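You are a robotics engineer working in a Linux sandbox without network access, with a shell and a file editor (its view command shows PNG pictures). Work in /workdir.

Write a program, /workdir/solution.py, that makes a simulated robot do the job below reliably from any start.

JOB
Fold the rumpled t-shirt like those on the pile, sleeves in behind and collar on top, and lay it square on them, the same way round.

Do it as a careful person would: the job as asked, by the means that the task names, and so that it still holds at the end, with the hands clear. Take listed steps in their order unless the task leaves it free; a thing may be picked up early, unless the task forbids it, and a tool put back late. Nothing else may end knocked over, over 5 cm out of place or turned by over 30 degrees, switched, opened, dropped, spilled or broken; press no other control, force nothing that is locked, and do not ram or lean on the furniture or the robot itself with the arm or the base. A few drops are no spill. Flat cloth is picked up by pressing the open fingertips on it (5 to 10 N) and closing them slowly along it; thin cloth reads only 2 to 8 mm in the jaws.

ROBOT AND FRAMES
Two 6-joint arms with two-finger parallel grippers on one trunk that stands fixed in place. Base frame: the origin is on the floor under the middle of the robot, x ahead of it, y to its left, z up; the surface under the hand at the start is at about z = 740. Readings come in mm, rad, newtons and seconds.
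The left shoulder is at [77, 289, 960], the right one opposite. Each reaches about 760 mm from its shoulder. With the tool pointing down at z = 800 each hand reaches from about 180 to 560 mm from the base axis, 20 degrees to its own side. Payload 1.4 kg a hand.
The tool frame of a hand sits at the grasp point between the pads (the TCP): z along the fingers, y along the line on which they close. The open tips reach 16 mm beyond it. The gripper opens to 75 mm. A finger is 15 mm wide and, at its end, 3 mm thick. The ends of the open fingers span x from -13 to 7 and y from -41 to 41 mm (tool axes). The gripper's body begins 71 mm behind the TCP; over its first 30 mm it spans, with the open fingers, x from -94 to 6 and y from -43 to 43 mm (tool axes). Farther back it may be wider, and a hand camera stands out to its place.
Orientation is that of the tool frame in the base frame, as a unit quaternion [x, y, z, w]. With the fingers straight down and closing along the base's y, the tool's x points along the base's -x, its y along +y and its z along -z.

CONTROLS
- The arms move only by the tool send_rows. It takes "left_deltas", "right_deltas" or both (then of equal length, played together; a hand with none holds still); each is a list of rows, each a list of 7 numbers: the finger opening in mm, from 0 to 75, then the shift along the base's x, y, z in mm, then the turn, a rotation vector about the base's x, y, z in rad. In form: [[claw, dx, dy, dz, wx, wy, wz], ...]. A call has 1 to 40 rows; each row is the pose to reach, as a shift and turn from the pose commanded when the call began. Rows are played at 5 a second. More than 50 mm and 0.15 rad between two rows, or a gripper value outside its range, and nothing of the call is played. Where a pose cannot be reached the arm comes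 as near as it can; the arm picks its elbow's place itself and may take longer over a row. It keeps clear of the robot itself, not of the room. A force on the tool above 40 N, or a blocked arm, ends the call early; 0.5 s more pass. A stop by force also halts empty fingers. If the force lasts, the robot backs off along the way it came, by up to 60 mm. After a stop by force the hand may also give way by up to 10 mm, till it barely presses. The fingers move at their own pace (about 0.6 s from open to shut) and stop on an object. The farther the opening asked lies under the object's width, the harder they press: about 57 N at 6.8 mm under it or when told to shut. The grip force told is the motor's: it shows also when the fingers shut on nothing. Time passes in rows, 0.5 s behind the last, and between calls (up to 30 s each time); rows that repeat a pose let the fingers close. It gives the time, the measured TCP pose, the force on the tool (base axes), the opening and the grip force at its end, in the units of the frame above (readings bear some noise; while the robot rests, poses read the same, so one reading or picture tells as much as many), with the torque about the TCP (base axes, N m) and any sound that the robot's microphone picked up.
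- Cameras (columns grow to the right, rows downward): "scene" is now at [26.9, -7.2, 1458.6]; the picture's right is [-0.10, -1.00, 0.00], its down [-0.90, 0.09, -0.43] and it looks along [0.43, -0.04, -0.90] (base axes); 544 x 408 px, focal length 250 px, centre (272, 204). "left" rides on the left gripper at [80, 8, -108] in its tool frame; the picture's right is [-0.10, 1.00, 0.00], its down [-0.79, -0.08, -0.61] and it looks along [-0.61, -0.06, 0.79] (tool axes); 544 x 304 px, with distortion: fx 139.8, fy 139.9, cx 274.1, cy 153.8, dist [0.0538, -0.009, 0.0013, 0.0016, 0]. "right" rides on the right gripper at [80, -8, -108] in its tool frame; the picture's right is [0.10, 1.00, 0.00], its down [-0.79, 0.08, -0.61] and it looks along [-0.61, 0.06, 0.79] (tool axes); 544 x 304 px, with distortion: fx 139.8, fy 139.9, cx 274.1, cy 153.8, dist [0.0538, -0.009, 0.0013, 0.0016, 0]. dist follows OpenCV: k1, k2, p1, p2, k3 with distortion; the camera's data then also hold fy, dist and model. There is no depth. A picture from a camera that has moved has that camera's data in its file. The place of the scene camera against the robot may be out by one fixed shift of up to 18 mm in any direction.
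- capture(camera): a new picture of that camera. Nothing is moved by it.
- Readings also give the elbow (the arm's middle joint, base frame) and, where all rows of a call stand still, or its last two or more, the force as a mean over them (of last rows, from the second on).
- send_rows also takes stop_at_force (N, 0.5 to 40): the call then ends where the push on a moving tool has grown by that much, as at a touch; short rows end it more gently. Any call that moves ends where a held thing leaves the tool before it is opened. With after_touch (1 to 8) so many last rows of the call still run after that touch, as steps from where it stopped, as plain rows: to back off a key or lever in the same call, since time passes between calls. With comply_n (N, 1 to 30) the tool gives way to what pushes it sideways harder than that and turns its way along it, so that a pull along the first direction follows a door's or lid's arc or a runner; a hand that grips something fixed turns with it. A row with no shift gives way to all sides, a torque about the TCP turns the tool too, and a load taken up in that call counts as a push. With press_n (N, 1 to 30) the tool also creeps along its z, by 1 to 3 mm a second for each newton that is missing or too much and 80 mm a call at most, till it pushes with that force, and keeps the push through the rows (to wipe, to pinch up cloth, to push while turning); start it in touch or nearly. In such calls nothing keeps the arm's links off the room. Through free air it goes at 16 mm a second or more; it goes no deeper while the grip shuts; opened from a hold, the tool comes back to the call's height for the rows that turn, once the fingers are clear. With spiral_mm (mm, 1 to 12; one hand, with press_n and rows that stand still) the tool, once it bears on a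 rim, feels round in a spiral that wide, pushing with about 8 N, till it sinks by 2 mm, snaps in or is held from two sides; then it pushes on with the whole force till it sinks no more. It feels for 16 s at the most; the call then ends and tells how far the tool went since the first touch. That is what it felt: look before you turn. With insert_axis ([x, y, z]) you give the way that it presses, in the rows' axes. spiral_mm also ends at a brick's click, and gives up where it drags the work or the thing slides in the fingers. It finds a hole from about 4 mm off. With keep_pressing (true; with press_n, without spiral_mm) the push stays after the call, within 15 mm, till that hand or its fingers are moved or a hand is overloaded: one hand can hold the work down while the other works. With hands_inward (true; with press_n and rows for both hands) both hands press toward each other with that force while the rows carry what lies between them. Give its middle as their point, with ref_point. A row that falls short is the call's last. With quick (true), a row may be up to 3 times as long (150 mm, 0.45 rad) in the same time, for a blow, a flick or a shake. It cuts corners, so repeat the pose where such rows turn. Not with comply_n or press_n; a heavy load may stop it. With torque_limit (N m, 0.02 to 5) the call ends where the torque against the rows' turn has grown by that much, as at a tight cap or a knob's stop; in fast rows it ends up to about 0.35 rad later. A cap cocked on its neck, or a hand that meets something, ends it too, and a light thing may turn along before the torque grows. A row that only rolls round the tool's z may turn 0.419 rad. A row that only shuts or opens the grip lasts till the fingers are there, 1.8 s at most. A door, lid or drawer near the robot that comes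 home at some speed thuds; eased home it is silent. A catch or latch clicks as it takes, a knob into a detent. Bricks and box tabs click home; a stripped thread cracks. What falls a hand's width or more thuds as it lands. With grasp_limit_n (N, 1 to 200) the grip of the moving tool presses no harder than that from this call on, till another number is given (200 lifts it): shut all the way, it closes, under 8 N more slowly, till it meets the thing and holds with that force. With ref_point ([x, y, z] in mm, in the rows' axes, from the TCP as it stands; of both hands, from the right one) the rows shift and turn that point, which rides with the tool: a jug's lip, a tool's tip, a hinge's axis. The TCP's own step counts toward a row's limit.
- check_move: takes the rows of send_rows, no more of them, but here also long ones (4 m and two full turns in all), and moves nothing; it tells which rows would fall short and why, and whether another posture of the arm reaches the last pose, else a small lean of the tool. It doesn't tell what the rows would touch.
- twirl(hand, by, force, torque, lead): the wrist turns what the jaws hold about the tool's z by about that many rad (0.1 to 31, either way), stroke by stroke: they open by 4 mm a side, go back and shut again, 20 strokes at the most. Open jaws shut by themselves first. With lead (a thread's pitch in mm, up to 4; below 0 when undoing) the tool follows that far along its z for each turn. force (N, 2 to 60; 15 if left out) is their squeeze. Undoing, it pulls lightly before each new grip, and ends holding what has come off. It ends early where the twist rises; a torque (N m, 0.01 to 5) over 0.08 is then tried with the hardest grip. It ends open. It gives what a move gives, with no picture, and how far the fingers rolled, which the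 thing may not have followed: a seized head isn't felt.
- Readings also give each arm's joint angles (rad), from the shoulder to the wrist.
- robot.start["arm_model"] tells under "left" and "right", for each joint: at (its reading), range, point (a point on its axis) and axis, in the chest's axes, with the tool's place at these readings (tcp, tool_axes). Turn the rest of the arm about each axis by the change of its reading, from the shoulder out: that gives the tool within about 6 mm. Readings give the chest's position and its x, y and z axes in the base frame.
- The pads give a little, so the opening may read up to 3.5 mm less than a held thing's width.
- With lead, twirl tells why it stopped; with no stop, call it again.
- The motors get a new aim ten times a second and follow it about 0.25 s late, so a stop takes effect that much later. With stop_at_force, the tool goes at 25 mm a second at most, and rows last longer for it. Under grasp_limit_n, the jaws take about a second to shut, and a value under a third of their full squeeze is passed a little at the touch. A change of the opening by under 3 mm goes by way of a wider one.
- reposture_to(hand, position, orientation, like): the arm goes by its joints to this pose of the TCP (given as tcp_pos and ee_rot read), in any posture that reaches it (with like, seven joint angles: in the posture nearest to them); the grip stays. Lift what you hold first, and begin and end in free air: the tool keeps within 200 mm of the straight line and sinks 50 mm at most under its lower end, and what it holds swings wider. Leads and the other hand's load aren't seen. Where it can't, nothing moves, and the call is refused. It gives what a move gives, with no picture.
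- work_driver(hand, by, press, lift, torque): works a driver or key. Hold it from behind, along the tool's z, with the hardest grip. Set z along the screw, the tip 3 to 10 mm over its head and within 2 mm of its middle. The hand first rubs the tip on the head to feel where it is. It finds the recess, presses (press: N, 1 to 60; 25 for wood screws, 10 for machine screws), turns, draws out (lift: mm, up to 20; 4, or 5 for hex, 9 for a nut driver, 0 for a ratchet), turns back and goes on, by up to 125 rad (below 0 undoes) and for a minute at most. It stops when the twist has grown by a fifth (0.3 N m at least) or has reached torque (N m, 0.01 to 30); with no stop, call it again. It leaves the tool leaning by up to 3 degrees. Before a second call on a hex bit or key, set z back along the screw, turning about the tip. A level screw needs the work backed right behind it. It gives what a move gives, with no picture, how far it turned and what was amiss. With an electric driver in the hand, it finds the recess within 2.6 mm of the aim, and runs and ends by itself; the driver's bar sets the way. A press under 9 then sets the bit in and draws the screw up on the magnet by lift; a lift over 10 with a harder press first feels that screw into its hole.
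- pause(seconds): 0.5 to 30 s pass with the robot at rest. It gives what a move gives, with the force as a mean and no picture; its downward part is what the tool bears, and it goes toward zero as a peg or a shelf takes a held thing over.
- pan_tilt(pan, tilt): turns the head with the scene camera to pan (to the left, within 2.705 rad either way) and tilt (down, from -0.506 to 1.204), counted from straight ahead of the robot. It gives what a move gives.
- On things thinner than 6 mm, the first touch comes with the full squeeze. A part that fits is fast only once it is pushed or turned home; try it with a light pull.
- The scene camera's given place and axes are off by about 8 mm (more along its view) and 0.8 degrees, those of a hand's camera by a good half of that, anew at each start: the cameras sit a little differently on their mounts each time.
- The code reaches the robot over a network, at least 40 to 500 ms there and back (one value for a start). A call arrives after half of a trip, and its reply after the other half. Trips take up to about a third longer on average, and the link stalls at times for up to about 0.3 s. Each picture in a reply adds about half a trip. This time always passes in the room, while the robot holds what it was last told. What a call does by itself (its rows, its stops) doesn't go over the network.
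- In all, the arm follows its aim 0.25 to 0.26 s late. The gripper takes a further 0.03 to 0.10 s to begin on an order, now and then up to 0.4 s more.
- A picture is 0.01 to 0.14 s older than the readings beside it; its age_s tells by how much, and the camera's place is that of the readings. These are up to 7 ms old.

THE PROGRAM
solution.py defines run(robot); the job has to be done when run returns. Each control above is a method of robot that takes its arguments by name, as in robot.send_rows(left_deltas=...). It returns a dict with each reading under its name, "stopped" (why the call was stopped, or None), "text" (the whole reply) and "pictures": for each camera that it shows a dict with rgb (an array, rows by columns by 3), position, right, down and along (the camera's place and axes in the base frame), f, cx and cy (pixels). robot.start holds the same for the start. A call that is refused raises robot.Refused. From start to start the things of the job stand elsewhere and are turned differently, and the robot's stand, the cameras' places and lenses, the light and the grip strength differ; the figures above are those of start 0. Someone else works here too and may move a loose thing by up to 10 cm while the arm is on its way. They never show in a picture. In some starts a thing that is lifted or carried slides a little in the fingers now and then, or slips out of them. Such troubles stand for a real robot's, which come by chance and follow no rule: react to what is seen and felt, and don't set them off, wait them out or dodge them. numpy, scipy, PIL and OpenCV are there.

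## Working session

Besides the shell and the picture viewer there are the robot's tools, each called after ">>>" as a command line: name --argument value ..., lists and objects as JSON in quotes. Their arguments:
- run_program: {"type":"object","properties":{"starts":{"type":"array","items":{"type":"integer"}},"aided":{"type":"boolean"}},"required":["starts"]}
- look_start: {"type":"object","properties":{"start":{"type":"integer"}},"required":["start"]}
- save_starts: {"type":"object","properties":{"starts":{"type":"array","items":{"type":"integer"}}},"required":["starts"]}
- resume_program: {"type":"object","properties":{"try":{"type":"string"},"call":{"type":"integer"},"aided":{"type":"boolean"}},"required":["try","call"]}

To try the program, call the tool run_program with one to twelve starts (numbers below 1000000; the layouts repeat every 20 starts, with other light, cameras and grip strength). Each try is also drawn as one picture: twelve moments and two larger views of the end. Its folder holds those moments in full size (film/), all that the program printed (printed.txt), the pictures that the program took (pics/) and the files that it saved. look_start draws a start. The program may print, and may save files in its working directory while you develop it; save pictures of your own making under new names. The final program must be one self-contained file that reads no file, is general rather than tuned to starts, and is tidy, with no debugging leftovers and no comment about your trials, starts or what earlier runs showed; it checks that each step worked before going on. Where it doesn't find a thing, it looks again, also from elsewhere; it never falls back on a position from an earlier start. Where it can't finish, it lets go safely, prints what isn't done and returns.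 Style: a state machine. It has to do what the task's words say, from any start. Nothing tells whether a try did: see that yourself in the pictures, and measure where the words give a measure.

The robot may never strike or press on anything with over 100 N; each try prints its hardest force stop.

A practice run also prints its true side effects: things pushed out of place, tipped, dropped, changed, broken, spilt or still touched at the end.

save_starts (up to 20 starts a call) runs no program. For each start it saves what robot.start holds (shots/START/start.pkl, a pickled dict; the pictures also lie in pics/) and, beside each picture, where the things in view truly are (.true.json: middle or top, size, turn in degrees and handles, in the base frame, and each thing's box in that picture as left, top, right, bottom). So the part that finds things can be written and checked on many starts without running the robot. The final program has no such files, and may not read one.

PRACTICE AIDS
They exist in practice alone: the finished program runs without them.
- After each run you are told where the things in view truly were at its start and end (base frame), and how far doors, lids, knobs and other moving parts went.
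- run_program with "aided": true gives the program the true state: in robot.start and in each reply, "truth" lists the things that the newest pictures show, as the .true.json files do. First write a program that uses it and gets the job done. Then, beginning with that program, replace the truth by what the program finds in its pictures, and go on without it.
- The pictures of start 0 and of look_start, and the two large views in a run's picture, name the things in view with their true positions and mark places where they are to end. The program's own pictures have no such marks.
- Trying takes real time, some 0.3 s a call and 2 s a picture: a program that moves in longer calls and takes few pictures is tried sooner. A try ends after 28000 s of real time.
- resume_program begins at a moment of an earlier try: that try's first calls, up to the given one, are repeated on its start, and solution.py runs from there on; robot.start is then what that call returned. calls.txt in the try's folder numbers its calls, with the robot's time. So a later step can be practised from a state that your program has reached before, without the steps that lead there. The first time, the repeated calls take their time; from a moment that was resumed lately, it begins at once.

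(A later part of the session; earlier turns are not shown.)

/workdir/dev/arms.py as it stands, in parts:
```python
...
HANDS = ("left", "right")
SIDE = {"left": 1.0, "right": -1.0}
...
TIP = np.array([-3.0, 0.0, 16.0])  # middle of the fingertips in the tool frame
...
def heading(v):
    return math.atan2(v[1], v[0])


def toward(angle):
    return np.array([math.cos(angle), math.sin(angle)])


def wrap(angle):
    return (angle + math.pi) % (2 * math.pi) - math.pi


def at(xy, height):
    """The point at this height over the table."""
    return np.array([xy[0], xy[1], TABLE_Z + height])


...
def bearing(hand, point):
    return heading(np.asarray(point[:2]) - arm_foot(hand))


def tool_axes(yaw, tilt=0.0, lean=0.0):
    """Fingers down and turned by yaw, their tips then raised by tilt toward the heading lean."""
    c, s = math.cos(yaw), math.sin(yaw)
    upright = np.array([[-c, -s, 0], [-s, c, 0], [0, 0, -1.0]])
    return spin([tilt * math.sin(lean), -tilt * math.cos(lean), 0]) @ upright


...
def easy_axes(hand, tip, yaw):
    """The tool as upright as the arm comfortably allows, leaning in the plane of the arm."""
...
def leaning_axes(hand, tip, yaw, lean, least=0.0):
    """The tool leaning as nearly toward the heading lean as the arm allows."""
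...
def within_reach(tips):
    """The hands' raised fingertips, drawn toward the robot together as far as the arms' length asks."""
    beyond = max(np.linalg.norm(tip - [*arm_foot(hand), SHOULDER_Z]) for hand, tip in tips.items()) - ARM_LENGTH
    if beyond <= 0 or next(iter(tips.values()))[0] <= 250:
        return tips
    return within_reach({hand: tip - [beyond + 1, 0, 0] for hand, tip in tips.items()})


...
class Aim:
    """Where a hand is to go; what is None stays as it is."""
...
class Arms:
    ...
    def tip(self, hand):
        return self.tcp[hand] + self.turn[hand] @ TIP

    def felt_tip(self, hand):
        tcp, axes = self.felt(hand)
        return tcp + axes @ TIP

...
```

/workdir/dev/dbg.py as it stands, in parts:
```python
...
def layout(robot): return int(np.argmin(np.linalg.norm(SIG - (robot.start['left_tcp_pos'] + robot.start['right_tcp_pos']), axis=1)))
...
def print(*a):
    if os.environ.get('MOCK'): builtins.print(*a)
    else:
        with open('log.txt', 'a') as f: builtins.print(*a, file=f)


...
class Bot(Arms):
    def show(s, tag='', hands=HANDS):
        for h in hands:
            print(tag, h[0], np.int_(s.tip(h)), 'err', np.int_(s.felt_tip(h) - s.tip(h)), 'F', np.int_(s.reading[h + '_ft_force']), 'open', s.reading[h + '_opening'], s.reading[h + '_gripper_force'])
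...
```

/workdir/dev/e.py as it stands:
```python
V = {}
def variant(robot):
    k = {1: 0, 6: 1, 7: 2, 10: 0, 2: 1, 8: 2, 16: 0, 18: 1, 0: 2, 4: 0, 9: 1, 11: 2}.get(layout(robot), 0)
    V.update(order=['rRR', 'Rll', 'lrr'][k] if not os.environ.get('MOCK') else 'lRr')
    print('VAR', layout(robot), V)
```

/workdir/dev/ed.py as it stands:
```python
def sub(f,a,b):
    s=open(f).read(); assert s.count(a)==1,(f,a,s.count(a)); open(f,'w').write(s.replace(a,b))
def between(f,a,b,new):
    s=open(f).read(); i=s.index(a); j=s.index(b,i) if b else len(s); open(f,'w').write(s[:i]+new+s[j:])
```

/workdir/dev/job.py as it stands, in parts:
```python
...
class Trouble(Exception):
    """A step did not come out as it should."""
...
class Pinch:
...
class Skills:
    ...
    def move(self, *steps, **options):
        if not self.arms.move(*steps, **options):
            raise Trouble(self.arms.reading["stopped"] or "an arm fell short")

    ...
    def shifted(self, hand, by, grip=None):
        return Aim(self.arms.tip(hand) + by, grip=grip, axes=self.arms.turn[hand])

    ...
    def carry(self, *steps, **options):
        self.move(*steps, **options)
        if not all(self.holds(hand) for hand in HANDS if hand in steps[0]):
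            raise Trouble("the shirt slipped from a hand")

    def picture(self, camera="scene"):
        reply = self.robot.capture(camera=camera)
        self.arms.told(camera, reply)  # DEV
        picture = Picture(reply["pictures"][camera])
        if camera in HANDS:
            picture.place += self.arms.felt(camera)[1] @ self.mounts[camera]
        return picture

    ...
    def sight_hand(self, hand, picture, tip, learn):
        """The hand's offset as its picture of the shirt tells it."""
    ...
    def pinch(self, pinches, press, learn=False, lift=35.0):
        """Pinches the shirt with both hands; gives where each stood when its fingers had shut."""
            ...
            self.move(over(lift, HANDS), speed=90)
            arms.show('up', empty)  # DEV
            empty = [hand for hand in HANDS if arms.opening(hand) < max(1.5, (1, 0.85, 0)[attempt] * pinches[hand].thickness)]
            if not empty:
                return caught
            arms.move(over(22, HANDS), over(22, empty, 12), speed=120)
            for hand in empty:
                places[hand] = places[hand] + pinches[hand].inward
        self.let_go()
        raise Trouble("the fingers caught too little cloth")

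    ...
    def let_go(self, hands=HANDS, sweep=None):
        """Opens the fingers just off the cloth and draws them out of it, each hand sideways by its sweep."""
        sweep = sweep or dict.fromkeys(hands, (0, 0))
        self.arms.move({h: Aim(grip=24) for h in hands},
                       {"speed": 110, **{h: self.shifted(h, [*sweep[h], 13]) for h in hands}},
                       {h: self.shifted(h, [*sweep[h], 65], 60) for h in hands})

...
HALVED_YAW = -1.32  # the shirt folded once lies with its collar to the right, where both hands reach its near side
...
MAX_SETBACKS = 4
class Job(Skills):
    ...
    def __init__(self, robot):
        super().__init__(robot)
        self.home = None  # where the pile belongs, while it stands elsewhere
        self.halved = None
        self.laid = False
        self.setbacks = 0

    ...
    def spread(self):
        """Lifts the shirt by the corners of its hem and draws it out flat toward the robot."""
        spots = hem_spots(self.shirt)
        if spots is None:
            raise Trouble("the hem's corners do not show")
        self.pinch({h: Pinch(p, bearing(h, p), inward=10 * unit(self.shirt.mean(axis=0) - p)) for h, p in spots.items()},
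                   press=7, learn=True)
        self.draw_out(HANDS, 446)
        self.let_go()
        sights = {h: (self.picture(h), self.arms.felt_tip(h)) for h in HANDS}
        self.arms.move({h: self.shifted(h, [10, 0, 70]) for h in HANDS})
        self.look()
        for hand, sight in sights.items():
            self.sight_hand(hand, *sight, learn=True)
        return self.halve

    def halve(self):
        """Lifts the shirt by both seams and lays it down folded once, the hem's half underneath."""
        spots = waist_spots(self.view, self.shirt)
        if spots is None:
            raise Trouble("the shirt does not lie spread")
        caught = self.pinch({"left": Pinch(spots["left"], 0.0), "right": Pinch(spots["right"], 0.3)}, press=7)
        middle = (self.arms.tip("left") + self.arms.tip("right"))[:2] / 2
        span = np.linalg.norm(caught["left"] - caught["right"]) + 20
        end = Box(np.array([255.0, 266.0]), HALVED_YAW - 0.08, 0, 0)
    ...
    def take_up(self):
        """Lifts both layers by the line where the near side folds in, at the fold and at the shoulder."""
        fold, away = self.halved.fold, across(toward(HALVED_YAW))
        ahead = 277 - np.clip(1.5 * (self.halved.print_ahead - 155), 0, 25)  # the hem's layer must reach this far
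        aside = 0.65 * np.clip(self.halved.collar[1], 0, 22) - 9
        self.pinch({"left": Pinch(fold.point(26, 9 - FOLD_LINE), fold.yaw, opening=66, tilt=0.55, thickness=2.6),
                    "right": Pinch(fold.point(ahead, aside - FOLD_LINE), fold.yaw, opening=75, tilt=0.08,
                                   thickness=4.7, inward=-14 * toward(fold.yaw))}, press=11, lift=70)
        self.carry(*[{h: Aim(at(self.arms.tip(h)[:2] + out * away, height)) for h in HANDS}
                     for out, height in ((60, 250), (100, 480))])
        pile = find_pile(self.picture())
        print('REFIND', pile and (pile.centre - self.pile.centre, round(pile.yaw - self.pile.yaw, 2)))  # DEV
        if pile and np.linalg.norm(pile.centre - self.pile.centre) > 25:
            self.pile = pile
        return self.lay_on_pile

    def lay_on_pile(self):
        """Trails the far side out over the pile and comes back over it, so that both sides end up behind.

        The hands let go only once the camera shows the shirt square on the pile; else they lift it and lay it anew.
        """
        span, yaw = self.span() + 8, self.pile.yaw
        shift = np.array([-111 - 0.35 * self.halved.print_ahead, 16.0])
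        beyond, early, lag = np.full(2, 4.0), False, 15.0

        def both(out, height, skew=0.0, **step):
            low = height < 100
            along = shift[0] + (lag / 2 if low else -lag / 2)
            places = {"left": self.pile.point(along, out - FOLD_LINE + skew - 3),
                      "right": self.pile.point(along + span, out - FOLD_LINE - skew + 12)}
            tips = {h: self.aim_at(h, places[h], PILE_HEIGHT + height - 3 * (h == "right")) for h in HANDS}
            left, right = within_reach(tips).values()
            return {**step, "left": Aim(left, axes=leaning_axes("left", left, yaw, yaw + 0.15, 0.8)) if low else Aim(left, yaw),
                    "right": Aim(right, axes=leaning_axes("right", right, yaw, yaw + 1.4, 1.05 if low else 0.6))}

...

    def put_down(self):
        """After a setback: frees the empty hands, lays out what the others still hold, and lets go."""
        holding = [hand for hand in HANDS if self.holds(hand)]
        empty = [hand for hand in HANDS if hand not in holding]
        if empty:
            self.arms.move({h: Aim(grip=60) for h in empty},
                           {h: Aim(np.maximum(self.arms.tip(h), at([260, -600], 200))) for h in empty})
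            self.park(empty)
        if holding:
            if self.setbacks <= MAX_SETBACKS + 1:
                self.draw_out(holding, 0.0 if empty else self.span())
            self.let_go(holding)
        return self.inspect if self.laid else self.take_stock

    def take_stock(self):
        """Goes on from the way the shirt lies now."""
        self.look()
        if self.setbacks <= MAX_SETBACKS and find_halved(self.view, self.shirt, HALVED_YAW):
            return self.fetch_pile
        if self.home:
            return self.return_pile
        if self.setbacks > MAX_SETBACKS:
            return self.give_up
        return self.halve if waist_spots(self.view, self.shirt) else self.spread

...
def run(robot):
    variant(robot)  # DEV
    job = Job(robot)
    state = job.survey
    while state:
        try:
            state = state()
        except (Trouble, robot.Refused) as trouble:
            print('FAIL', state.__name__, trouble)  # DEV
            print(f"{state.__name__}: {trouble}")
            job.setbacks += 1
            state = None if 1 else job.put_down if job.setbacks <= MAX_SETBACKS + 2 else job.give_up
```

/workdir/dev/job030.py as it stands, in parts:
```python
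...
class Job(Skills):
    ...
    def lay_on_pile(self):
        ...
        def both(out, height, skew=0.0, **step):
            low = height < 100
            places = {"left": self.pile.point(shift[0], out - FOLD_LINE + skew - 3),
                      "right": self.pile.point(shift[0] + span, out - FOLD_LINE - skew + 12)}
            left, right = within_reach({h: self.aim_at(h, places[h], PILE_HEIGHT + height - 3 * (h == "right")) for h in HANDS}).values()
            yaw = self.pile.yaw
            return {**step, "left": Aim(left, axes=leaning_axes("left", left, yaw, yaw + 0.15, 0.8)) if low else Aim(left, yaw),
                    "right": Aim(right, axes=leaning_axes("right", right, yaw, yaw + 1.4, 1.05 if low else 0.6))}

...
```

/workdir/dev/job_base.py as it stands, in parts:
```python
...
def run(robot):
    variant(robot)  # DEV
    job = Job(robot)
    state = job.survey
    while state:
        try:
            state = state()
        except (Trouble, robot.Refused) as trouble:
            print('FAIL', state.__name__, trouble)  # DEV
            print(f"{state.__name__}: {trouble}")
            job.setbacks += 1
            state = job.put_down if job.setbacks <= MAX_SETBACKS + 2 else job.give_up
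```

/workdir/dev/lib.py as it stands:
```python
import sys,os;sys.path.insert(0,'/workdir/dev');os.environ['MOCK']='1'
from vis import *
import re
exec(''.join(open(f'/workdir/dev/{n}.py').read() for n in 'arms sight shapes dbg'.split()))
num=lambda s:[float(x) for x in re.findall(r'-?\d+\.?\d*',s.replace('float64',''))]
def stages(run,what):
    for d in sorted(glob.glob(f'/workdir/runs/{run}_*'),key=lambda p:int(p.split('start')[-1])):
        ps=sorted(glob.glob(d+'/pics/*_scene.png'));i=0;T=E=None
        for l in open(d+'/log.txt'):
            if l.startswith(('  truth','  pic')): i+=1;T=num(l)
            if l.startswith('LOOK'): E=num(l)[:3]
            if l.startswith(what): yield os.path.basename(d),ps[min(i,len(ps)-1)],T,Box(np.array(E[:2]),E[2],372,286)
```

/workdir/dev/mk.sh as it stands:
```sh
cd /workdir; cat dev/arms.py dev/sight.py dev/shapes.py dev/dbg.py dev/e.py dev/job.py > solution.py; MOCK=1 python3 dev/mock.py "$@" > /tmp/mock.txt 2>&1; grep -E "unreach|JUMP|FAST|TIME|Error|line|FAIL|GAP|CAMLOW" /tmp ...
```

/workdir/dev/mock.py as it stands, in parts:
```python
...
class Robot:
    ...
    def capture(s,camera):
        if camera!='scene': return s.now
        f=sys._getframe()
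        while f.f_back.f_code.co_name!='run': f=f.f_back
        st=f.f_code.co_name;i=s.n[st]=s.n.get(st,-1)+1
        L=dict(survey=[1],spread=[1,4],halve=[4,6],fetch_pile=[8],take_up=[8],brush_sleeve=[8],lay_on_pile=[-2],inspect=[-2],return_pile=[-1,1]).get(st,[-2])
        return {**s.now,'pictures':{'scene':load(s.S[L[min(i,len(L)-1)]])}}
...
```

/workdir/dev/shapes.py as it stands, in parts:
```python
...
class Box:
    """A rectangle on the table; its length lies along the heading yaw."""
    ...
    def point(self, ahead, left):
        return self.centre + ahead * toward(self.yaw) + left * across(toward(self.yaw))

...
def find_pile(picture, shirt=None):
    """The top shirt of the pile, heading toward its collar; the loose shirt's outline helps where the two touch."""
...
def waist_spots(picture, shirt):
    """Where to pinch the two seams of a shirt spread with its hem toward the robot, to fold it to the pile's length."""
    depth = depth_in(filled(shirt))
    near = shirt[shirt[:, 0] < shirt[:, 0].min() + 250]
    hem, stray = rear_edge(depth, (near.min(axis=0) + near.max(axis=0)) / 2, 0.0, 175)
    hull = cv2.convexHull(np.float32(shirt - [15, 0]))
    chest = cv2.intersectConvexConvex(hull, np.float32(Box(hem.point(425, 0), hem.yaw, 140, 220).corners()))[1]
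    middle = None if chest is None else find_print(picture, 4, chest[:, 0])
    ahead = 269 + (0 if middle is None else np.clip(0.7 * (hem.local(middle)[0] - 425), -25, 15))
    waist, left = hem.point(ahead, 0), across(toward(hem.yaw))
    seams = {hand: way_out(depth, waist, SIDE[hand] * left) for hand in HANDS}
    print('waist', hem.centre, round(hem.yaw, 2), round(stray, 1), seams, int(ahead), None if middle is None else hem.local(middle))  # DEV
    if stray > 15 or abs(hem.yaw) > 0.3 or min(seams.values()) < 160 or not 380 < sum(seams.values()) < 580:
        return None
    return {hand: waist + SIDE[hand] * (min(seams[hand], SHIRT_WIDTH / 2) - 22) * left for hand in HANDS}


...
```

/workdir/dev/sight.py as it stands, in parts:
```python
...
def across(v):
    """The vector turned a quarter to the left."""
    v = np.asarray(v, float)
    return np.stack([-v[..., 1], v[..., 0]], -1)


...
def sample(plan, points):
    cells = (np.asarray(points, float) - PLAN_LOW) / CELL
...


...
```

View /workdir/view/t.png

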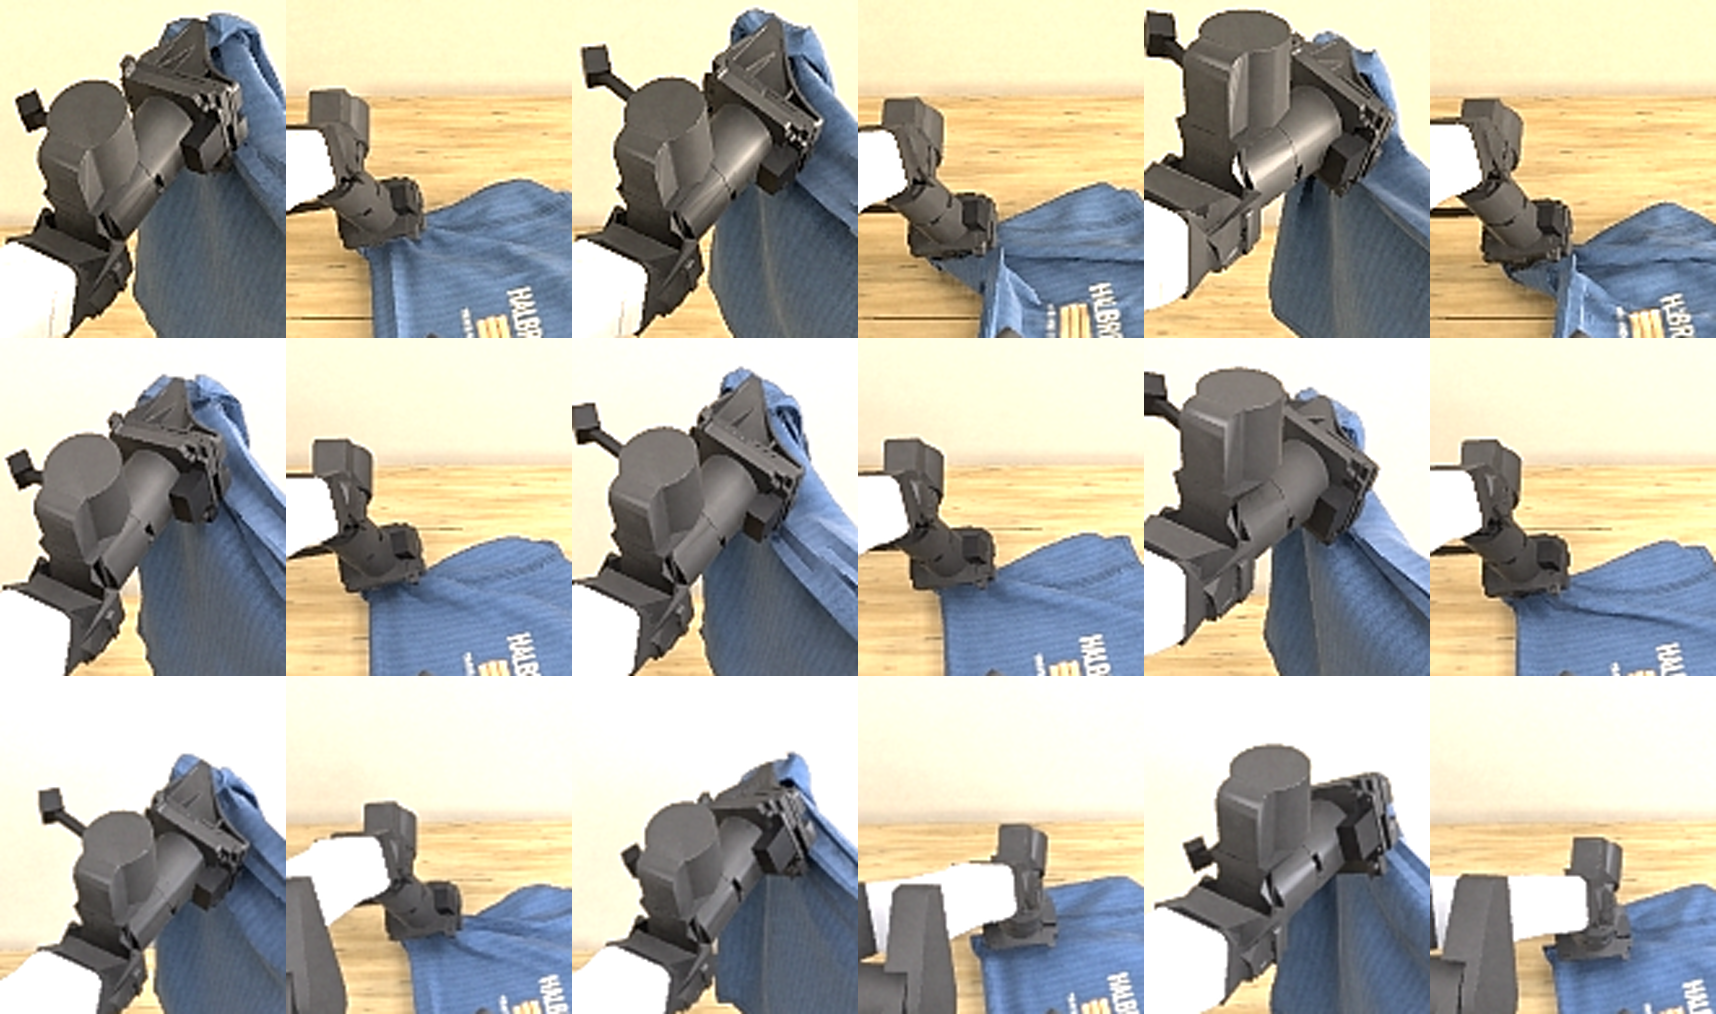

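View /workdir/view/lays.png

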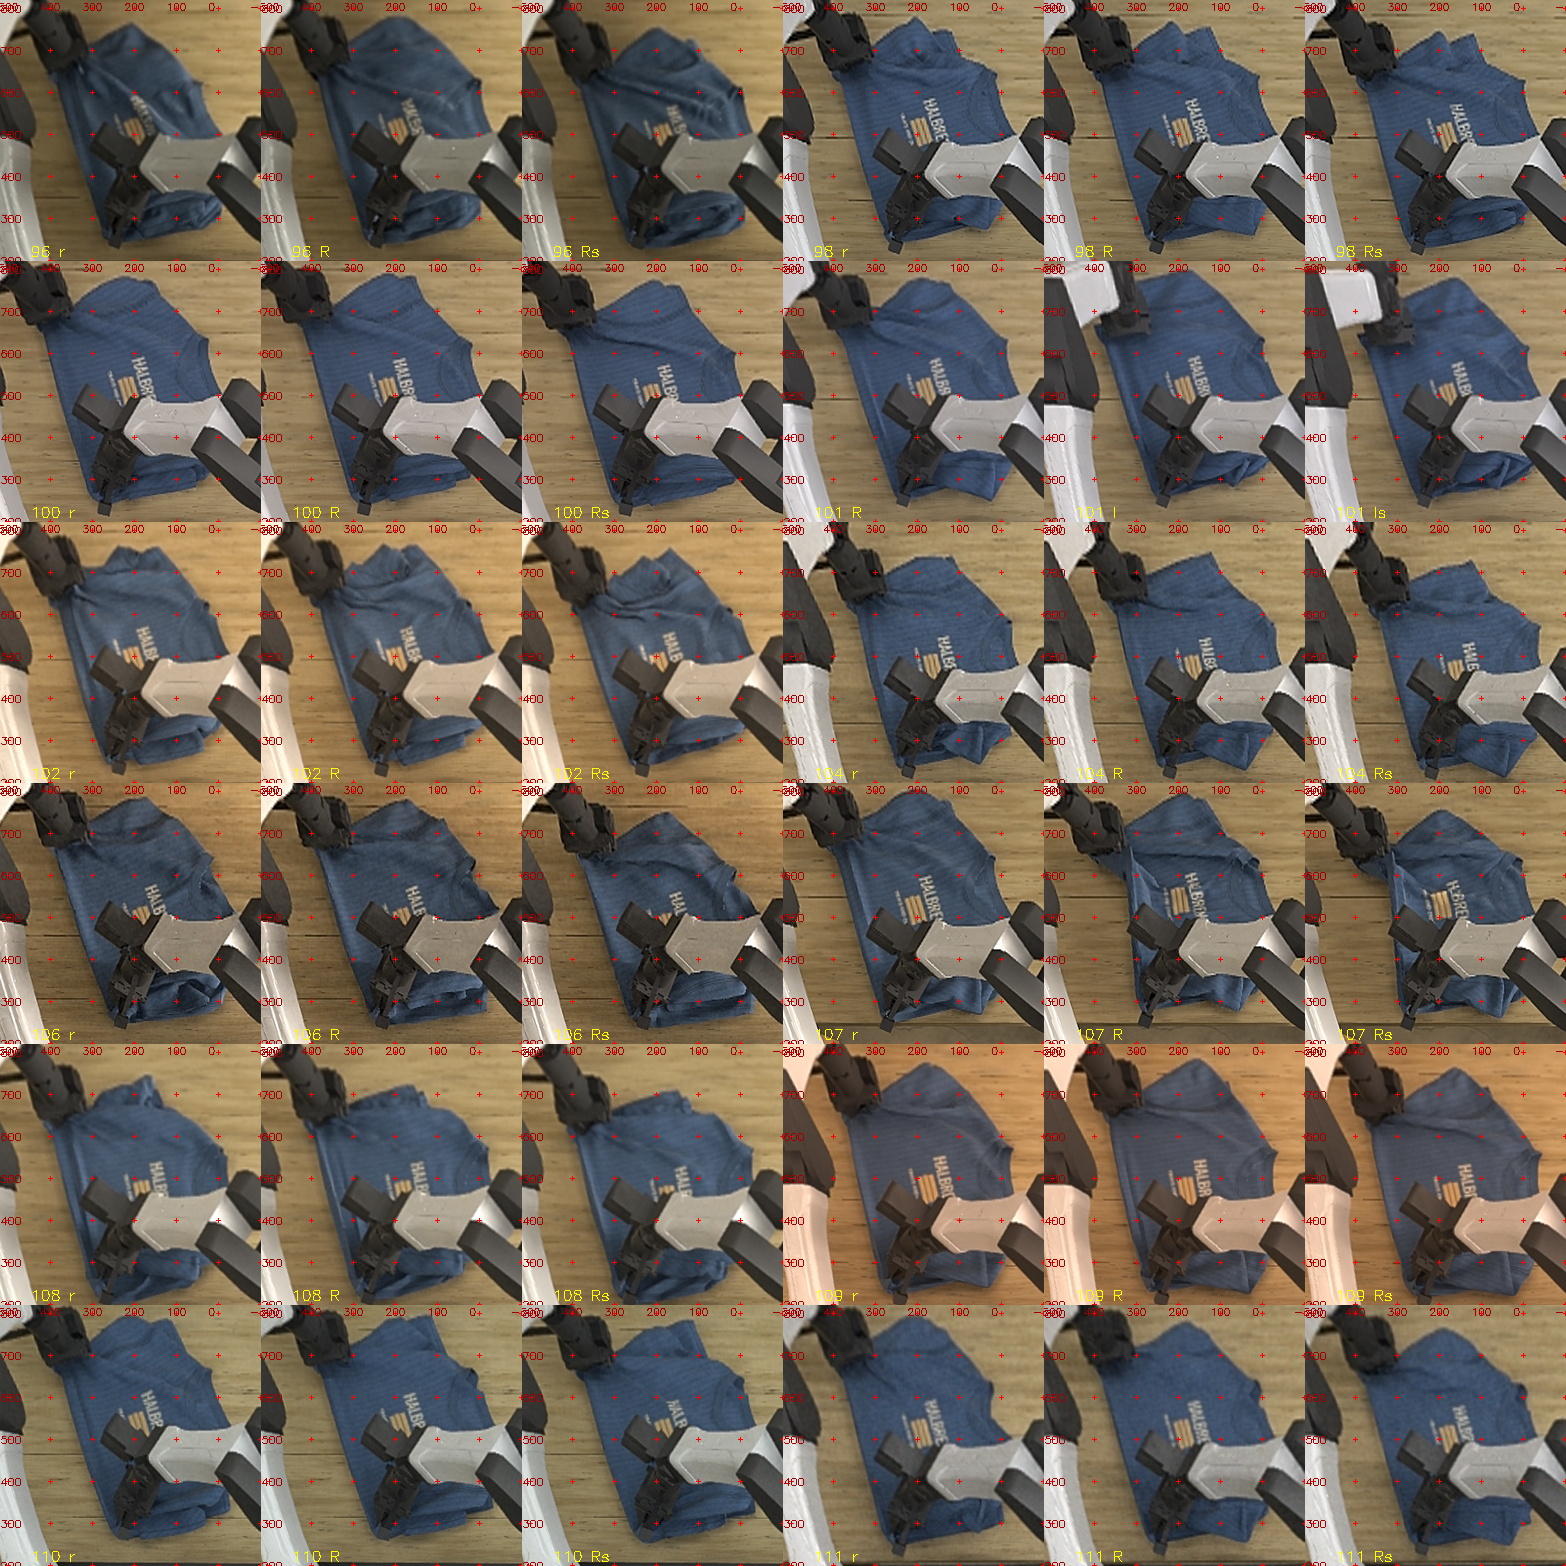

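```bash
cd /workdir; cat > dev/t_clear.py <<'EOF'
import sys;sys.path.insert(0,'/workdir/dev')
from lib import *
import builtins
end=Box(np.array([255.,266.]),-1.4,0,0)
B=np.array([[x,y,z] for x in np.linspace(-94,6,11) for y in np.linspace(-43,43,9) for z in (-71,-86,-101)])
def info(left,right,A,yaw):
    P=left+(B-TIP)@A.T;u=(P-left)[:,:2]@toward(yaw);v=(P-left)[:,2]
    c=np.where(v>0,np.hypot(u,v),np.abs(u)).min()
    if c<6: c=v[np.abs(u)<8].min()
    return 'tilt %.2f up %5.2f twist %5.2f clear %3d'%(math.acos(-A[2,2]),math.asin(-A[2,0]),wrap(heading(-A[:,0])-yaw),c)
def pose(rest,h,span,y0,y1,T):
    yaw=y0+(y1-y0)*rest/T;r=end.point(rest,-50*max(0,rest/250-1)**2)
    l,r=within_reach({'left':at(r+span*across(toward(yaw)),h),'right':at(r,h)}).values();return l,r,yaw
if __name__=='__main__':
  for span in (415,):
   for name,fn in dict(base=lambda l,y:easy_axes('left',l,y),r=lambda l,y:easy_axes('left',l,bearing('left',l)-1.45),R=lambda l,y:easy_axes('left',l,bearing('left',l)-1.85),
        L=lambda l,y:leaning_axes('left',l,bearing('left',l)-1.4,y+1.7,0.5)).items():
    builtins.print(name,span)
    for rest,h in ((350,470),(480,440),(460,385),(440,420),(430,370),(395,300),(285,260),(165,180),(0,22)):
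        l,r,y=pose(rest,h,span,-1.32,-1.25,480);builtins.print('  ',rest,h,np.int_(l),int(np.linalg.norm(l-[60,300,960])),info(l,r,fn(l,y),y))
EOF
python3 dev/t_clear.py
```

```text
base 415
   350 470 [ 702   43 1210] 736 tilt 1.62 up  0.73 twist -0.77 clear  -2
   480 440 [ 688  -83 1180] 768 tilt 1.90 up  0.84 twist -1.30 clear  22
   460 385 [ 692  -63 1125] 748 tilt 1.58 up  0.88 twist -0.89 clear  26
   440 420 [ 695  -43 1160] 750 tilt 1.65 up  0.84 twist -0.94 clear  20
   430 370 [ 697  -34 1110] 735 tilt 1.47 up  0.83 twist -0.73 clear  25
   395 300 [ 700    0 1040] 712 tilt 1.24 up  0.73 twist -0.47 clear  30
   285 260 [ 699  104 1000] 670 tilt 0.98 up  0.52 twist -0.25 clear  33
   165 180 [682 216 920] 629 tilt 0.68 up  0.29 twist -0.09 clear  47
   0 22 [657 368 762] 632 tilt 0.39 up  0.08 twist -0.01 clear  64
r 415
   350 470 [ 702   43 1210] 736 tilt 1.55 up  0.18 twist -0.74 clear -27
   480 440 [ 688  -83 1180] 768 tilt 1.86 up  0.17 twist -0.97 clear -51
   460 385 [ 692  -63 1125] 748 tilt 1.50 up  0.18 twist -0.88 clear   8
   440 420 [ 695  -43 1160] 750 tilt 1.57 up  0.18 twist -0.87 clear -25
   430 370 [ 697  -34 1110] 735 tilt 1.39 up  0.17 twist -0.82 clear -10
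   395 300 [ 700    0 1040] 712 tilt 1.16 up  0.16 twist -0.73 clear  10
   285 260 [ 699  104 1000] 670 tilt 0.92 up  0.14 twist -0.54 clear  27
   165 180 [682 216 920] 629 tilt 0.63 up  0.11 twist -0.32 clear  48
   0 22 [657 368 762] 632 tilt 0.39 up  0.07 twist -0.03 clear  64
R 415
   350 470 [ 702   43 1210] 736 tilt 1.48 up -0.22 twist -0.76 clear -53
   480 440 [ 688  -83 1180] 768 tilt 1.80 up -0.22 twist -0.87 clear   8
   460 385 [ 692  -63 1125] 748 tilt 1.43 up -0.22 twist -0.93 clear  11
   440 420 [ 695  -43 1160] 750 tilt 1.50 up -0.22 twist -0.88 clear   7
   430 370 [ 697  -34 1110] 735 tilt 1.32 up -0.22 twist -0.91 clear   8
   395 300 [ 700    0 1040] 712 tilt 1.10 up -0.20 twist -0.91 clear  11
   285 260 [ 699  104 1000] 670 tilt 0.85 up -0.16 twist -0.79 clear  10
   165 180 [682 216 920] 629 tilt 0.57 up -0.12 twist -0.66 clear  43
   0 22 [657 368 762] 632 tilt 0.32 up -0.07 twist -0.40 clear  67
L 415
   350 470 [ 702   43 1210] 736 tilt 1.61 up  0.01 twist -0.52 clear -47
   480 440 [ 688  -83 1180] 768 tilt 1.87 up  0.22 twist -0.99 clear -48
   460 385 [ 692  -63 1125] 748 tilt 1.62 up -0.02 twist -0.64 clear -50
   440 420 [ 695  -43 1160] 750 tilt 1.62 up -0.02 twist -0.62 clear -50
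   430 370 [ 697  -34 1110] 735 tilt 1.62 up -0.20 twist -0.42 clear -59
   395 300 [ 700    0 1040] 712 tilt 1.32 up -0.17 twist -0.44 clear -28
   285 260 [ 699  104 1000] 670 tilt 1.36 up -0.53 twist -0.00 clear -27
   165 180 [682 216 920] 629 tilt 0.80 up -0.26 twist -0.13 clear  30
   0 22 [657 368 762] 632 tilt 0.50 up -0.05 twist  0.05 clear  56
```

```bash
cd /workdir; cat > /tmp/t.py <<'EOF'
import sys;sys.path.insert(0,'/workdir/dev')
from t_clear import *
def pose(rest,h,span):
    yaw=-1.32+0.09*rest/455;r=end.point(rest,-50*max(0,(rest-180)/275)**2)
    l,r=within_reach({'left':at(r+span*across(toward(yaw)),h),'right':at(r,h)}).values();return l,r,yaw
def clear(left,A,yaw):
    P=left+(B-TIP)@A.T;u=(P-left)[:,:2]@toward(yaw);v=(P-left)[:,2]
    return (v+np.maximum(np.abs(u)-12,0)*1.5).min()
for span in (395,430):
  for rest,h in ((330,420),(455,400),(440,355),(385,295),(280,255),(165,180),(68,97),(0,22)):
    l,r,y=pose(rest,h,span);o=[]
    for rel in (0.8,1.0,1.2,1.4,1.6,1.8):
        A=easy_axes('left',l,bearing('left',l)-rel);o.append('%5.2f/%3d'%(math.asin(-A[2,0]),clear(l,A,y)))
    builtins.print(rest,h,np.int_(l),np.int_(r),'%.2f %.2f'%(math.acos(-A[2,2]),bearing('left',l)-y),*o)
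EOF
python3 /tmp/t.py
```

```text
330 420 [ 671   61 1160] [ 296  -61 1160] 1.18 0.88  0.78/ 21  0.60/ 17  0.41/  9  0.22/  1  0.03/ -7 -0.15/-20
455 400 [ 655  -58 1140] [ 283 -190 1140] 1.28 0.69  0.80/ 42  0.61/ 27  0.42/ 15  0.22/  2  0.03/ -2 -0.16/  0
440 355 [ 658  -44 1095] [ 285 -175 1095] 1.15 0.71  0.77/ 45  0.59/ 33  0.40/ 22  0.21/ 10  0.03/  8 -0.16/ 13
385 295 [ 667    8 1035] [ 293 -118 1035] 0.95 0.80  0.70/ 45  0.53/ 38  0.36/ 32  0.19/ 24  0.03/ 15 -0.14/ 18
280 255 [672 108 995] [296 -11 995] 0.75 0.96  0.60/ 43  0.46/ 43  0.32/ 41  0.17/ 37  0.02/ 32 -0.11/ 24
165 180 [662 213 920] [283 103 920] 0.51 1.15  0.46/ 51  0.35/ 52  0.24/ 52  0.13/ 53  0.02/ 53 -0.08/ 50
68 97 [647 302 837] [266 198 837] 0.33 1.31  0.34/ 61  0.26/ 60  0.17/ 63  0.09/ 65  0.01/ 66 -0.05/ 66
0 22 [637 364 762] [255 266 762] 0.25 1.43  0.29/ 66  0.22/ 66  0.14/ 67  0.07/ 69  0.01/ 71 -0.04/ 72
330 420 [ 705   71 1160] [ 296  -61 1160] 1.29 0.91  0.80/ 10  0.61/  3  0.42/ -1  0.22/ -8  0.03/-18 -0.16/-31
455 400 [ 688  -47 1140] [ 283 -190 1140] 1.41 0.73  0.81/ 26  0.62/ 15  0.42/  0  0.23/-12  0.03/-24 -0.17/-25
440 355 [ 691  -32 1095] [ 285 -175 1095] 1.26 0.75  0.79/ 34  0.60/ 22  0.41/ 12  0.22/  0  0.03/-11 -0.16/ -9
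385 295 [ 700   19 1035] [ 293 -118 1035] 1.05 0.83  0.74/ 35  0.56/ 28  0.38/ 23  0.20/ 14  0.03/  4 -0.15/  0
280 255 [706 118 995] [296 -11 995] 0.86 0.99  0.66/ 34  0.50/ 34  0.34/ 31  0.18/ 28  0.02/ 22 -0.13/ 12
165 180 [695 223 920] [283 103 920] 0.63 1.17  0.53/ 41  0.41/ 43  0.28/ 42  0.15/ 43  0.02/ 43 -0.10/ 39
68 97 [681 311 837] [266 198 837] 0.46 1.32  0.43/ 51  0.33/ 50  0.22/ 53  0.12/ 55  0.02/ 56 -0.07/ 56
0 22 [671 372 762] [255 266 762] 0.39 1.44  0.38/ 56  0.29/ 56  0.20/ 57  0.10/ 59  0.02/ 61 -0.06/ 62
```

```bash
cd /workdir; cat > /tmp/p.py <<'EOF'
import sys;sys.path.insert(0,'dev')
from ed import *
import shutil;f='dev/job.py';shutil.copy('dev/job_base.py',f)
between(f,"    def halve(self):","        self.let_go()\n        self.arms.move({\"left\": self.shifted(\"left\", [10, 0, 65])",'''    def take_seams(self):
        """Lifts the spread shirt by both seams, where its fold is to be."""
        spots = waist_spots(self.view, self.shirt)
        if spots is None:
            raise Trouble("the shirt does not lie spread")
        caught = self.pinch({"left": Pinch(spots["left"], 0.0), "right": Pinch(spots["right"], 0.3)}, press=7)
        middle = (self.arms.tip("left") + self.arms.tip("right"))[:2] / 2
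        self.taut = np.linalg.norm(caught["left"] - caught["right"]) + 18
        self.carry({h: Aim(at(middle + [0, SIDE[h] * self.taut / 2], 415), 0.15 - 0.15 * SIDE[h]) for h in HANDS}, speed=200)
        return self.halve

    def halve(self):
        """Lays the hanging shirt down folded once, the hem's half underneath; laying it twice draws out its pleats."""
        end = Box(np.array([255.0, 266.0]), HALVED_YAW - 0.08, 0, 0)

        def both(rest, height, tilt=0.0, **step):
            yaw = HALVED_YAW - 0.01 + 0.1 * rest / 455
            near = end.point(rest, -50 * max(0.0, (rest - 180) / 275) ** 2)
            left, right = within_reach({"left": at(near + self.taut * across(toward(yaw)), height),
                                        "right": at(near, height)}).values()
            # the left wrist rolls so that it does not prop the collar's half up, yet keeps its body off the cloth
            left_yaw = bearing("left", left) - np.interp(height, [100, 280, 400], [1.5, 1.75, 1.35])
            right_yaw = max(yaw + 0.3, bearing("right", right) - 1.6)
            return {**step, "left": Aim(left, left_yaw),
                    "right": Aim(right, axes=tool_axes(right_yaw, tilt, 1.75)) if tilt else Aim(right, right_yaw)}

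        for lift in ([], [both(80, 80, 0.65), both(210, 230, 0.45)]):
            self.carry(*lift, both(330, 420), both(455, 400, speed=150), {"rows": 2}, speed=200)
            self.arms.show('hang')  # DEV
            print('hang span', self.taut)  # DEV
            self.carry(both(440, 355), both(385, 295), both(280, 255, 0.3), both(165, 180, 0.45), both(68, 92, 0.6),
                       both(22, 46, 0.65), both(0, 22, 0.65, speed=100))
            self.picture(); print('LAY', 'ab'[bool(lift)], *[np.int_(self.arms.felt_tip(h)) for h in HANDS], int(self.taut))  # DEV
''')
sub(f,'''            self.sight_hand(hand, *sight, learn=True)
        return self.halve''','''            self.sight_hand(hand, *sight, learn=True)
        return self.take_seams''')
sub(f,"return self.halve if waist_spots","return self.take_seams if waist_spots")
sub(f,'''        self.halved = None
''','''        self.halved = None
        self.taut = None  # how far apart the hands hold the shirt taut
''')
sub(f,'''        pile = find_pile(self.picture())
        print('REFIND\'''','''        self.taut = self.span() + 8
        pile = find_pile(self.picture())
        print('REFIND\'''')
sub(f,"        span, yaw = self.span() + 8, self.pile.yaw\n","        yaw = self.pile.yaw\n")
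sub(f,"along + span,","along + self.taut,")
sub(f,'''            state = job.put_down if job.setbacks <= MAX_SETBACKS + 2 else job.give_up''','''            state = job.after_setback(state)''')
sub(f,'''            job.setbacks += 1
''','')
sub(f,'''    def put_down(self):
        """After a setback: frees''','''    def after_setback(self, state):
        """The state to go on with when this one has failed."""
        self.setbacks += 1
        if self.setbacks <= 2 and state in (self.halve, self.lay_on_pile) and all(map(self.holds, HANDS)):
            return state
        return self.put_down if self.setbacks <= MAX_SETBACKS + 2 else self.give_up

    def put_down(self):
        """Frees''')
sub('dev/shapes.py',"    if stray > 15 or abs(hem.yaw) > 0.3 or min(seams.values()) < 160 or not 380 < sum(seams.values()) < 580:\n",
"    flat = min(seams.values()) > 160 and 380 < sum(seams.values()) < 580 and sample(depth, hem.point(420, 0)) > 0\n    if not flat or stray > 15 or abs(hem.yaw) > 0.3:\n")
open('dev/e.py','w').write('''V = {}
def variant(robot):
    print('VAR', layout(robot), V)
''')
EOF
python3 /tmp/p.py; sed -i 's/halve=\[4,6\]/take_seams=[4],halve=[6]/' dev/mock.py; sh dev/mk.sh 16; cp dev/job.py dev/job036.py
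```

```text
  CAMLOW left 763 [668.5  86.6 755. ]
  CAMLOW left 773 [668.5  86.6 775. ]
  GAP 18 [3 1 9] [664.1 366.4 827. ] [255. 266. 827.]
  GAP 24 [4 8 9] [399.5 238.6 990. ] [475.2  21.2 990. ]
  CAMLOW left 768 [ 337.7 -338.2  805. ]
  CAMLOW left 767 [ 348.8 -335.   805. ]
  CAMLOW left 766 [ 355.9 -333.8  805. ]
  CAMLOW left 764 [ 357.  -335.9  805. ]
  CAMLOW left 762 [ 358.2 -338.   805. ]
  CAMLOW left 762 [ 323.1 -357.3  870. ]
TIME 166.59999999999997
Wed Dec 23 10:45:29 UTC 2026
```

>>> run_program --starts '[112,113,114,115,116,117,118,119,120,121,122,123]' --aided true

```text
start 112: the program ran to its end; ended at 106 s after 47 calls; force stops 0; side effects: none; picture: runs/036_start112/film.png
truly, at the start (base frame, mm): blue t-shirt middle [459.0, 47.0, 753.0], its own corners (two of the hem, then the upper outer ends) [[696.0, 146.0, 742.0], [605.0, -282.0, 742.0], [288.0, -23.0, 741.0], [341.0, -25.0, 751.0]], the middle of its top edge [360.0, 221.0, 747.0], 46% lying open
truly, at the end (base frame, mm): blue t-shirt middle [534.0, -7.0, 748.0], its own corners (two of the hem, then the upper outer ends) [[273.0, 234.0, 746.0], [304.0, -226.0, 744.0], [742.0, -207.0, 769.0], [714.0, 274.0, 746.0]], the middle of its top edge [614.0, -32.0, 742.0], 67% lying open; folded blue t-shirt middle [525.0, -498.0, 769.0], turned -95.0 degrees; folded blue t-shirt middle [530.0, -513.0, 749.0], turned -98.0 degrees

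start 113: the program ran to its end; ended at 252 s after 107 calls; force stops 0; side effects: none; picture: runs/036_start113/film.png
truly, at the start (base frame, mm): blue t-shirt middle [364.0, 24.0, 753.0], its own corners (two of the hem, then the upper outer ends) [[599.0, 127.0, 742.0], [514.0, -303.0, 742.0], [194.0, -49.0, 741.0], [246.0, -50.0, 751.0]], the middle of its top edge [262.0, 197.0, 747.0], 46% lying open
truly, at the end (base frame, mm): blue t-shirt middle [398.0, -529.0, 793.0], its own corners (two of the hem, then the upper outer ends) [[453.0, -541.0, 793.0], [527.0, -551.0, 799.0], [433.0, -452.0, 799.0], [480.0, -533.0, 782.0]], the middle of its top edge [550.0, -495.0, 781.0], 27% lying open; folded blue t-shirt middle [445.0, -512.0, 769.0], turned -78.0 degrees; folded blue t-shirt middle [449.0, -509.0, 749.0], turned -82.0 degrees

start 114: the program ran to its end; ended at 191 s after 70 calls; force stops 0; side effects: none; picture: runs/036_start114/film.png
truly, at the start (base frame, mm): blue t-shirt middle [411.0, 14.0, 753.0], its own corners (two of the hem, then the upper outer ends) [[651.0, 105.0, 742.0], [544.0, -320.0, 742.0], [237.0, -50.0, 741.0], [290.0, -54.0, 751.0]], the middle of its top edge [318.0, 191.0, 747.0], 46% lying open
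truly, at the end (base frame, mm): blue t-shirt middle [444.0, -555.0, 793.0], its own corners (two of the hem, then the upper outer ends) [[539.0, -540.0, 781.0], [574.0, -594.0, 781.0], [528.0, -509.0, 791.0], [467.0, -569.0, 780.0]], the middle of its top edge [631.0, -506.0, 781.0], 28% lying open; folded blue t-shirt middle [473.0, -549.0, 769.0], turned -79.0 degrees; folded blue t-shirt middle [475.0, -542.0, 749.0], turned -83.0 degrees

start 115: the program ran to its end; ended at 170 s after 71 calls; force stops 0; side effects: none; picture: runs/036_start115/film.png
truly, at the start (base frame, mm): blue t-shirt middle [364.0, -59.0, 753.0], its own corners (two of the hem, then the upper outer ends) [[601.0, 40.0, 742.0], [510.0, -388.0, 742.0], [193.0, -129.0, 741.0], [246.0, -131.0, 751.0]], the middle of its top edge [265.0, 115.0, 747.0], 46% lying open; folded blue t-shirt middle [404.0, -613.0, 769.0], turned -95.0 degrees; folded blue t-shirt middle [408.0, -628.0, 749.0], turned -97.0 degrees
truly, at the end (base frame, mm): blue t-shirt middle [373.0, -590.0, 793.0], its own corners (two of the hem, then the upper outer ends) [[453.0, -562.0, 793.0], [467.0, -629.0, 789.0], [430.0, -584.0, 805.0], [438.0, -586.0, 780.0]], the middle of its top edge [565.0, -573.0, 781.0], 31% lying open; folded blue t-shirt middle [415.0, -586.0, 769.0], turned -82.0 degrees; folded blue t-shirt middle [419.0, -582.0, 749.0], turned -85.0 degrees

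start 116: the program ran to its end; ended at 170 s after 70 calls; force stops 0; side effects: none; picture: runs/036_start116/film.png
truly, at the start (base frame, mm): blue t-shirt middle [448.0, 31.0, 753.0], its own corners (two of the hem, then the upper outer ends) [[671.0, 158.0, 742.0], [631.0, -278.0, 742.0], [286.0, -59.0, 741.0], [339.0, -54.0, 751.0]], the middle of its top edge [329.0, 192.0, 747.0], 46% lying open; folded blue t-shirt middle [455.0, -525.0, 769.0], turned -94.0 degrees; folded blue t-shirt middle [460.0, -538.0, 749.0], turned -96.0 degrees
truly, at the end (base frame, mm): blue t-shirt middle [431.0, -523.0, 793.0], its own corners (two of the hem, then the upper outer ends) [[534.0, -512.0, 791.0], [534.0, -582.0, 795.0], [464.0, -472.0, 794.0], [498.0, -534.0, 780.0]], the middle of its top edge [617.0, -542.0, 781.0], 28% lying open; folded blue t-shirt middle [462.0, -528.0, 769.0], turned -88.0 degrees; folded blue t-shirt middle [466.0, -529.0, 749.0], turned -92.0 degrees

start 117: the program ran to its end; ended at 66 s after 42 calls; force stops 0; side effects: none; picture: runs/036_start117/film.png
truly, at the start (base frame, mm): blue t-shirt middle [453.0, 25.0, 753.0], its own corners (two of the hem, then the upper outer ends) [[698.0, 103.0, 742.0], [569.0, -316.0, 742.0], [277.0, -30.0, 741.0], [329.0, -37.0, 751.0]], the middle of its top edge [370.0, 207.0, 747.0], 46% lying open; folded blue t-shirt middle [422.0, -514.0, 769.0], turned -89.0 degrees; folded blue t-shirt middle [428.0, -522.0, 749.0], turned -92.0 degrees
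truly, at the end (base frame, mm): blue t-shirt middle [549.0, -24.0, 749.0], its own corners (two of the hem, then the upper outer ends) [[273.0, 230.0, 759.0], [290.0, -225.0, 748.0], [755.0, -211.0, 766.0], [776.0, 186.0, 744.0]], the middle of its top edge [609.0, -62.0, 742.0], 66% lying open; folded blue t-shirt middle [422.0, -514.0, 769.0], turned -89.0 degrees; folded blue t-shirt middle [428.0, -522.0, 749.0], turned -92.0 degrees

start 118: the program ran to its end; ended at 57 s after 42 calls; force stops 0; side effects: none; picture: runs/036_start118/film.png
truly, at the start (base frame, mm): blue t-shirt middle [441.0, 12.0, 753.0], its own corners (two of the hem, then the upper outer ends) [[676.0, 114.0, 742.0], [590.0, -316.0, 742.0], [271.0, -61.0, 741.0], [323.0, -62.0, 751.0]], the middle of its top edge [340.0, 184.0, 747.0], 46% lying open
truly, at the end (base frame, mm): blue t-shirt middle [542.0, -8.0, 748.0], its own corners (two of the hem, then the upper outer ends) [[285.0, 237.0, 754.0], [295.0, -232.0, 750.0], [733.0, -244.0, 767.0], [676.0, 261.0, 741.0]], the middle of its top edge [623.0, -25.0, 742.0], 65% lying open; folded blue t-shirt middle [501.0, -540.0, 769.0], turned -83.0 degrees; folded blue t-shirt middle [506.0, -540.0, 749.0], turned -85.0 degrees

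start 119: the program ran to its end; ended at 246 s after 98 calls; force stops 0; side effects: none; picture: runs/036_start119/film.png
truly, at the start (base frame, mm): blue t-shirt middle [400.0, 9.0, 753.0], its own corners (two of the hem, then the upper outer ends) [[633.0, 116.0, 742.0], [556.0, -315.0, 742.0], [231.0, -67.0, 741.0], [284.0, -66.0, 751.0]], the middle of its top edge [295.0, 180.0, 747.0], 46% lying open
truly, at the end (base frame, mm): blue t-shirt middle [375.0, -528.0, 792.0], its own corners (two of the hem, then the upper outer ends) [[463.0, -513.0, 781.0], [498.0, -534.0, 787.0], [449.0, -450.0, 791.0], [404.0, -548.0, 780.0]], the middle of its top edge [565.0, -496.0, 781.0], 28% lying open; folded blue t-shirt middle [416.0, -526.0, 769.0], turned -78.0 degrees; folded blue t-shirt middle [418.0, -521.0, 749.0], turned -81.0 degrees

start 120: the program ran to its end; ended at 91 s after 49 calls; force stops 0; side effects: none; picture: runs/036_start120/film.png
truly, at the start (base frame, mm): blue t-shirt middle [454.0, 0.0, 753.0], its own corners (two of the hem, then the upper outer ends) [[685.0, 111.0, 742.0], [616.0, -321.0, 742.0], [287.0, -79.0, 741.0], [340.0, -78.0, 751.0]], the middle of its top edge [347.0, 169.0, 747.0], 46% lying open
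truly, at the end (base frame, mm): blue t-shirt middle [532.0, -1.0, 748.0], its own corners (two of the hem, then the upper outer ends) [[283.0, 224.0, 745.0], [275.0, -237.0, 747.0], [746.0, -232.0, 767.0], [661.0, 251.0, 741.0]], the middle of its top edge [591.0, 2.0, 742.0], 65% lying open; folded blue t-shirt middle [506.0, -534.0, 769.0], turned -92.0 degrees; folded blue t-shirt middle [511.0, -545.0, 749.0], turned -95.0 degrees

start 121: the program ran to its end; ended at 98 s after 50 calls; force stops 0; side effects: none; picture: runs/036_start121/film.png
truly, at the start (base frame, mm): blue t-shirt middle [454.0, 5.0, 753.0], its own corners (two of the hem, then the upper outer ends) [[681.0, 125.0, 742.0], [627.0, -310.0, 742.0], [290.0, -80.0, 741.0], [342.0, -77.0, 751.0]], the middle of its top edge [340.0, 170.0, 747.0], 46% lying open
truly, at the end (base frame, mm): blue t-shirt middle [536.0, -9.0, 749.0], its own corners (two of the hem, then the upper outer ends) [[277.0, 229.0, 743.0], [286.0, -230.0, 752.0], [738.0, -248.0, 752.0], [693.0, 267.0, 741.0]], the middle of its top edge [577.0, -16.0, 744.0], 64% lying open; folded blue t-shirt middle [446.0, -553.0, 769.0], turned -94.0 degrees; folded blue t-shirt middle [451.0, -566.0, 749.0], turned -96.0 degrees

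start 122: the program ran to its end; ended at 182 s after 72 calls; force stops 0; side effects: none; picture: runs/036_start122/film.png
truly, at the start (base frame, mm): blue t-shirt middle [424.0, 10.0, 753.0], its own corners (two of the hem, then the upper outer ends) [[649.0, 134.0, 742.0], [603.0, -302.0, 742.0], [262.0, -78.0, 741.0], [314.0, -74.0, 751.0]], the middle of its top edge [308.0, 173.0, 747.0], 46% lying open
truly, at the end (base frame, mm): blue t-shirt middle [414.0, -548.0, 793.0], its own corners (two of the hem, then the upper outer ends) [[515.0, -550.0, 792.0], [543.0, -593.0, 784.0], [457.0, -487.0, 793.0], [501.0, -569.0, 780.0]], the middle of its top edge [602.0, -536.0, 781.0], 29% lying open; folded blue t-shirt middle [438.0, -552.0, 769.0], turned -81.0 degrees; folded blue t-shirt middle [441.0, -546.0, 749.0], turned -85.0 degrees

start 123: the program ran to its end; ended at 198 s after 74 calls; force stops 0; side effects: none; picture: runs/036_start123/film.png
truly, at the start (base frame, mm): blue t-shirt middle [385.0, 79.0, 753.0], its own corners (two of the hem, then the upper outer ends) [[630.0, 154.0, 742.0], [496.0, -263.0, 742.0], [208.0, 26.0, 741.0], [260.0, 20.0, 751.0]], the middle of its top edge [304.0, 262.0, 747.0], 46% lying open; folded blue t-shirt middle [393.0, -491.0, 769.0], turned -93.0 degrees
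truly, at the end (base frame, mm): blue t-shirt middle [406.0, -483.0, 791.0], its own corners (two of the hem, then the upper outer ends) [[526.0, -450.0, 784.0], [543.0, -553.0, 783.0], [435.0, -415.0, 789.0], [510.0, -507.0, 780.0]], the middle of its top edge [589.0, -520.0, 781.0], 29% lying open; folded blue t-shirt middle [418.0, -490.0, 769.0], turned -88.0 degrees; folded blue t-shirt middle [423.0, -494.0, 749.0], turned -92.0 degrees
```

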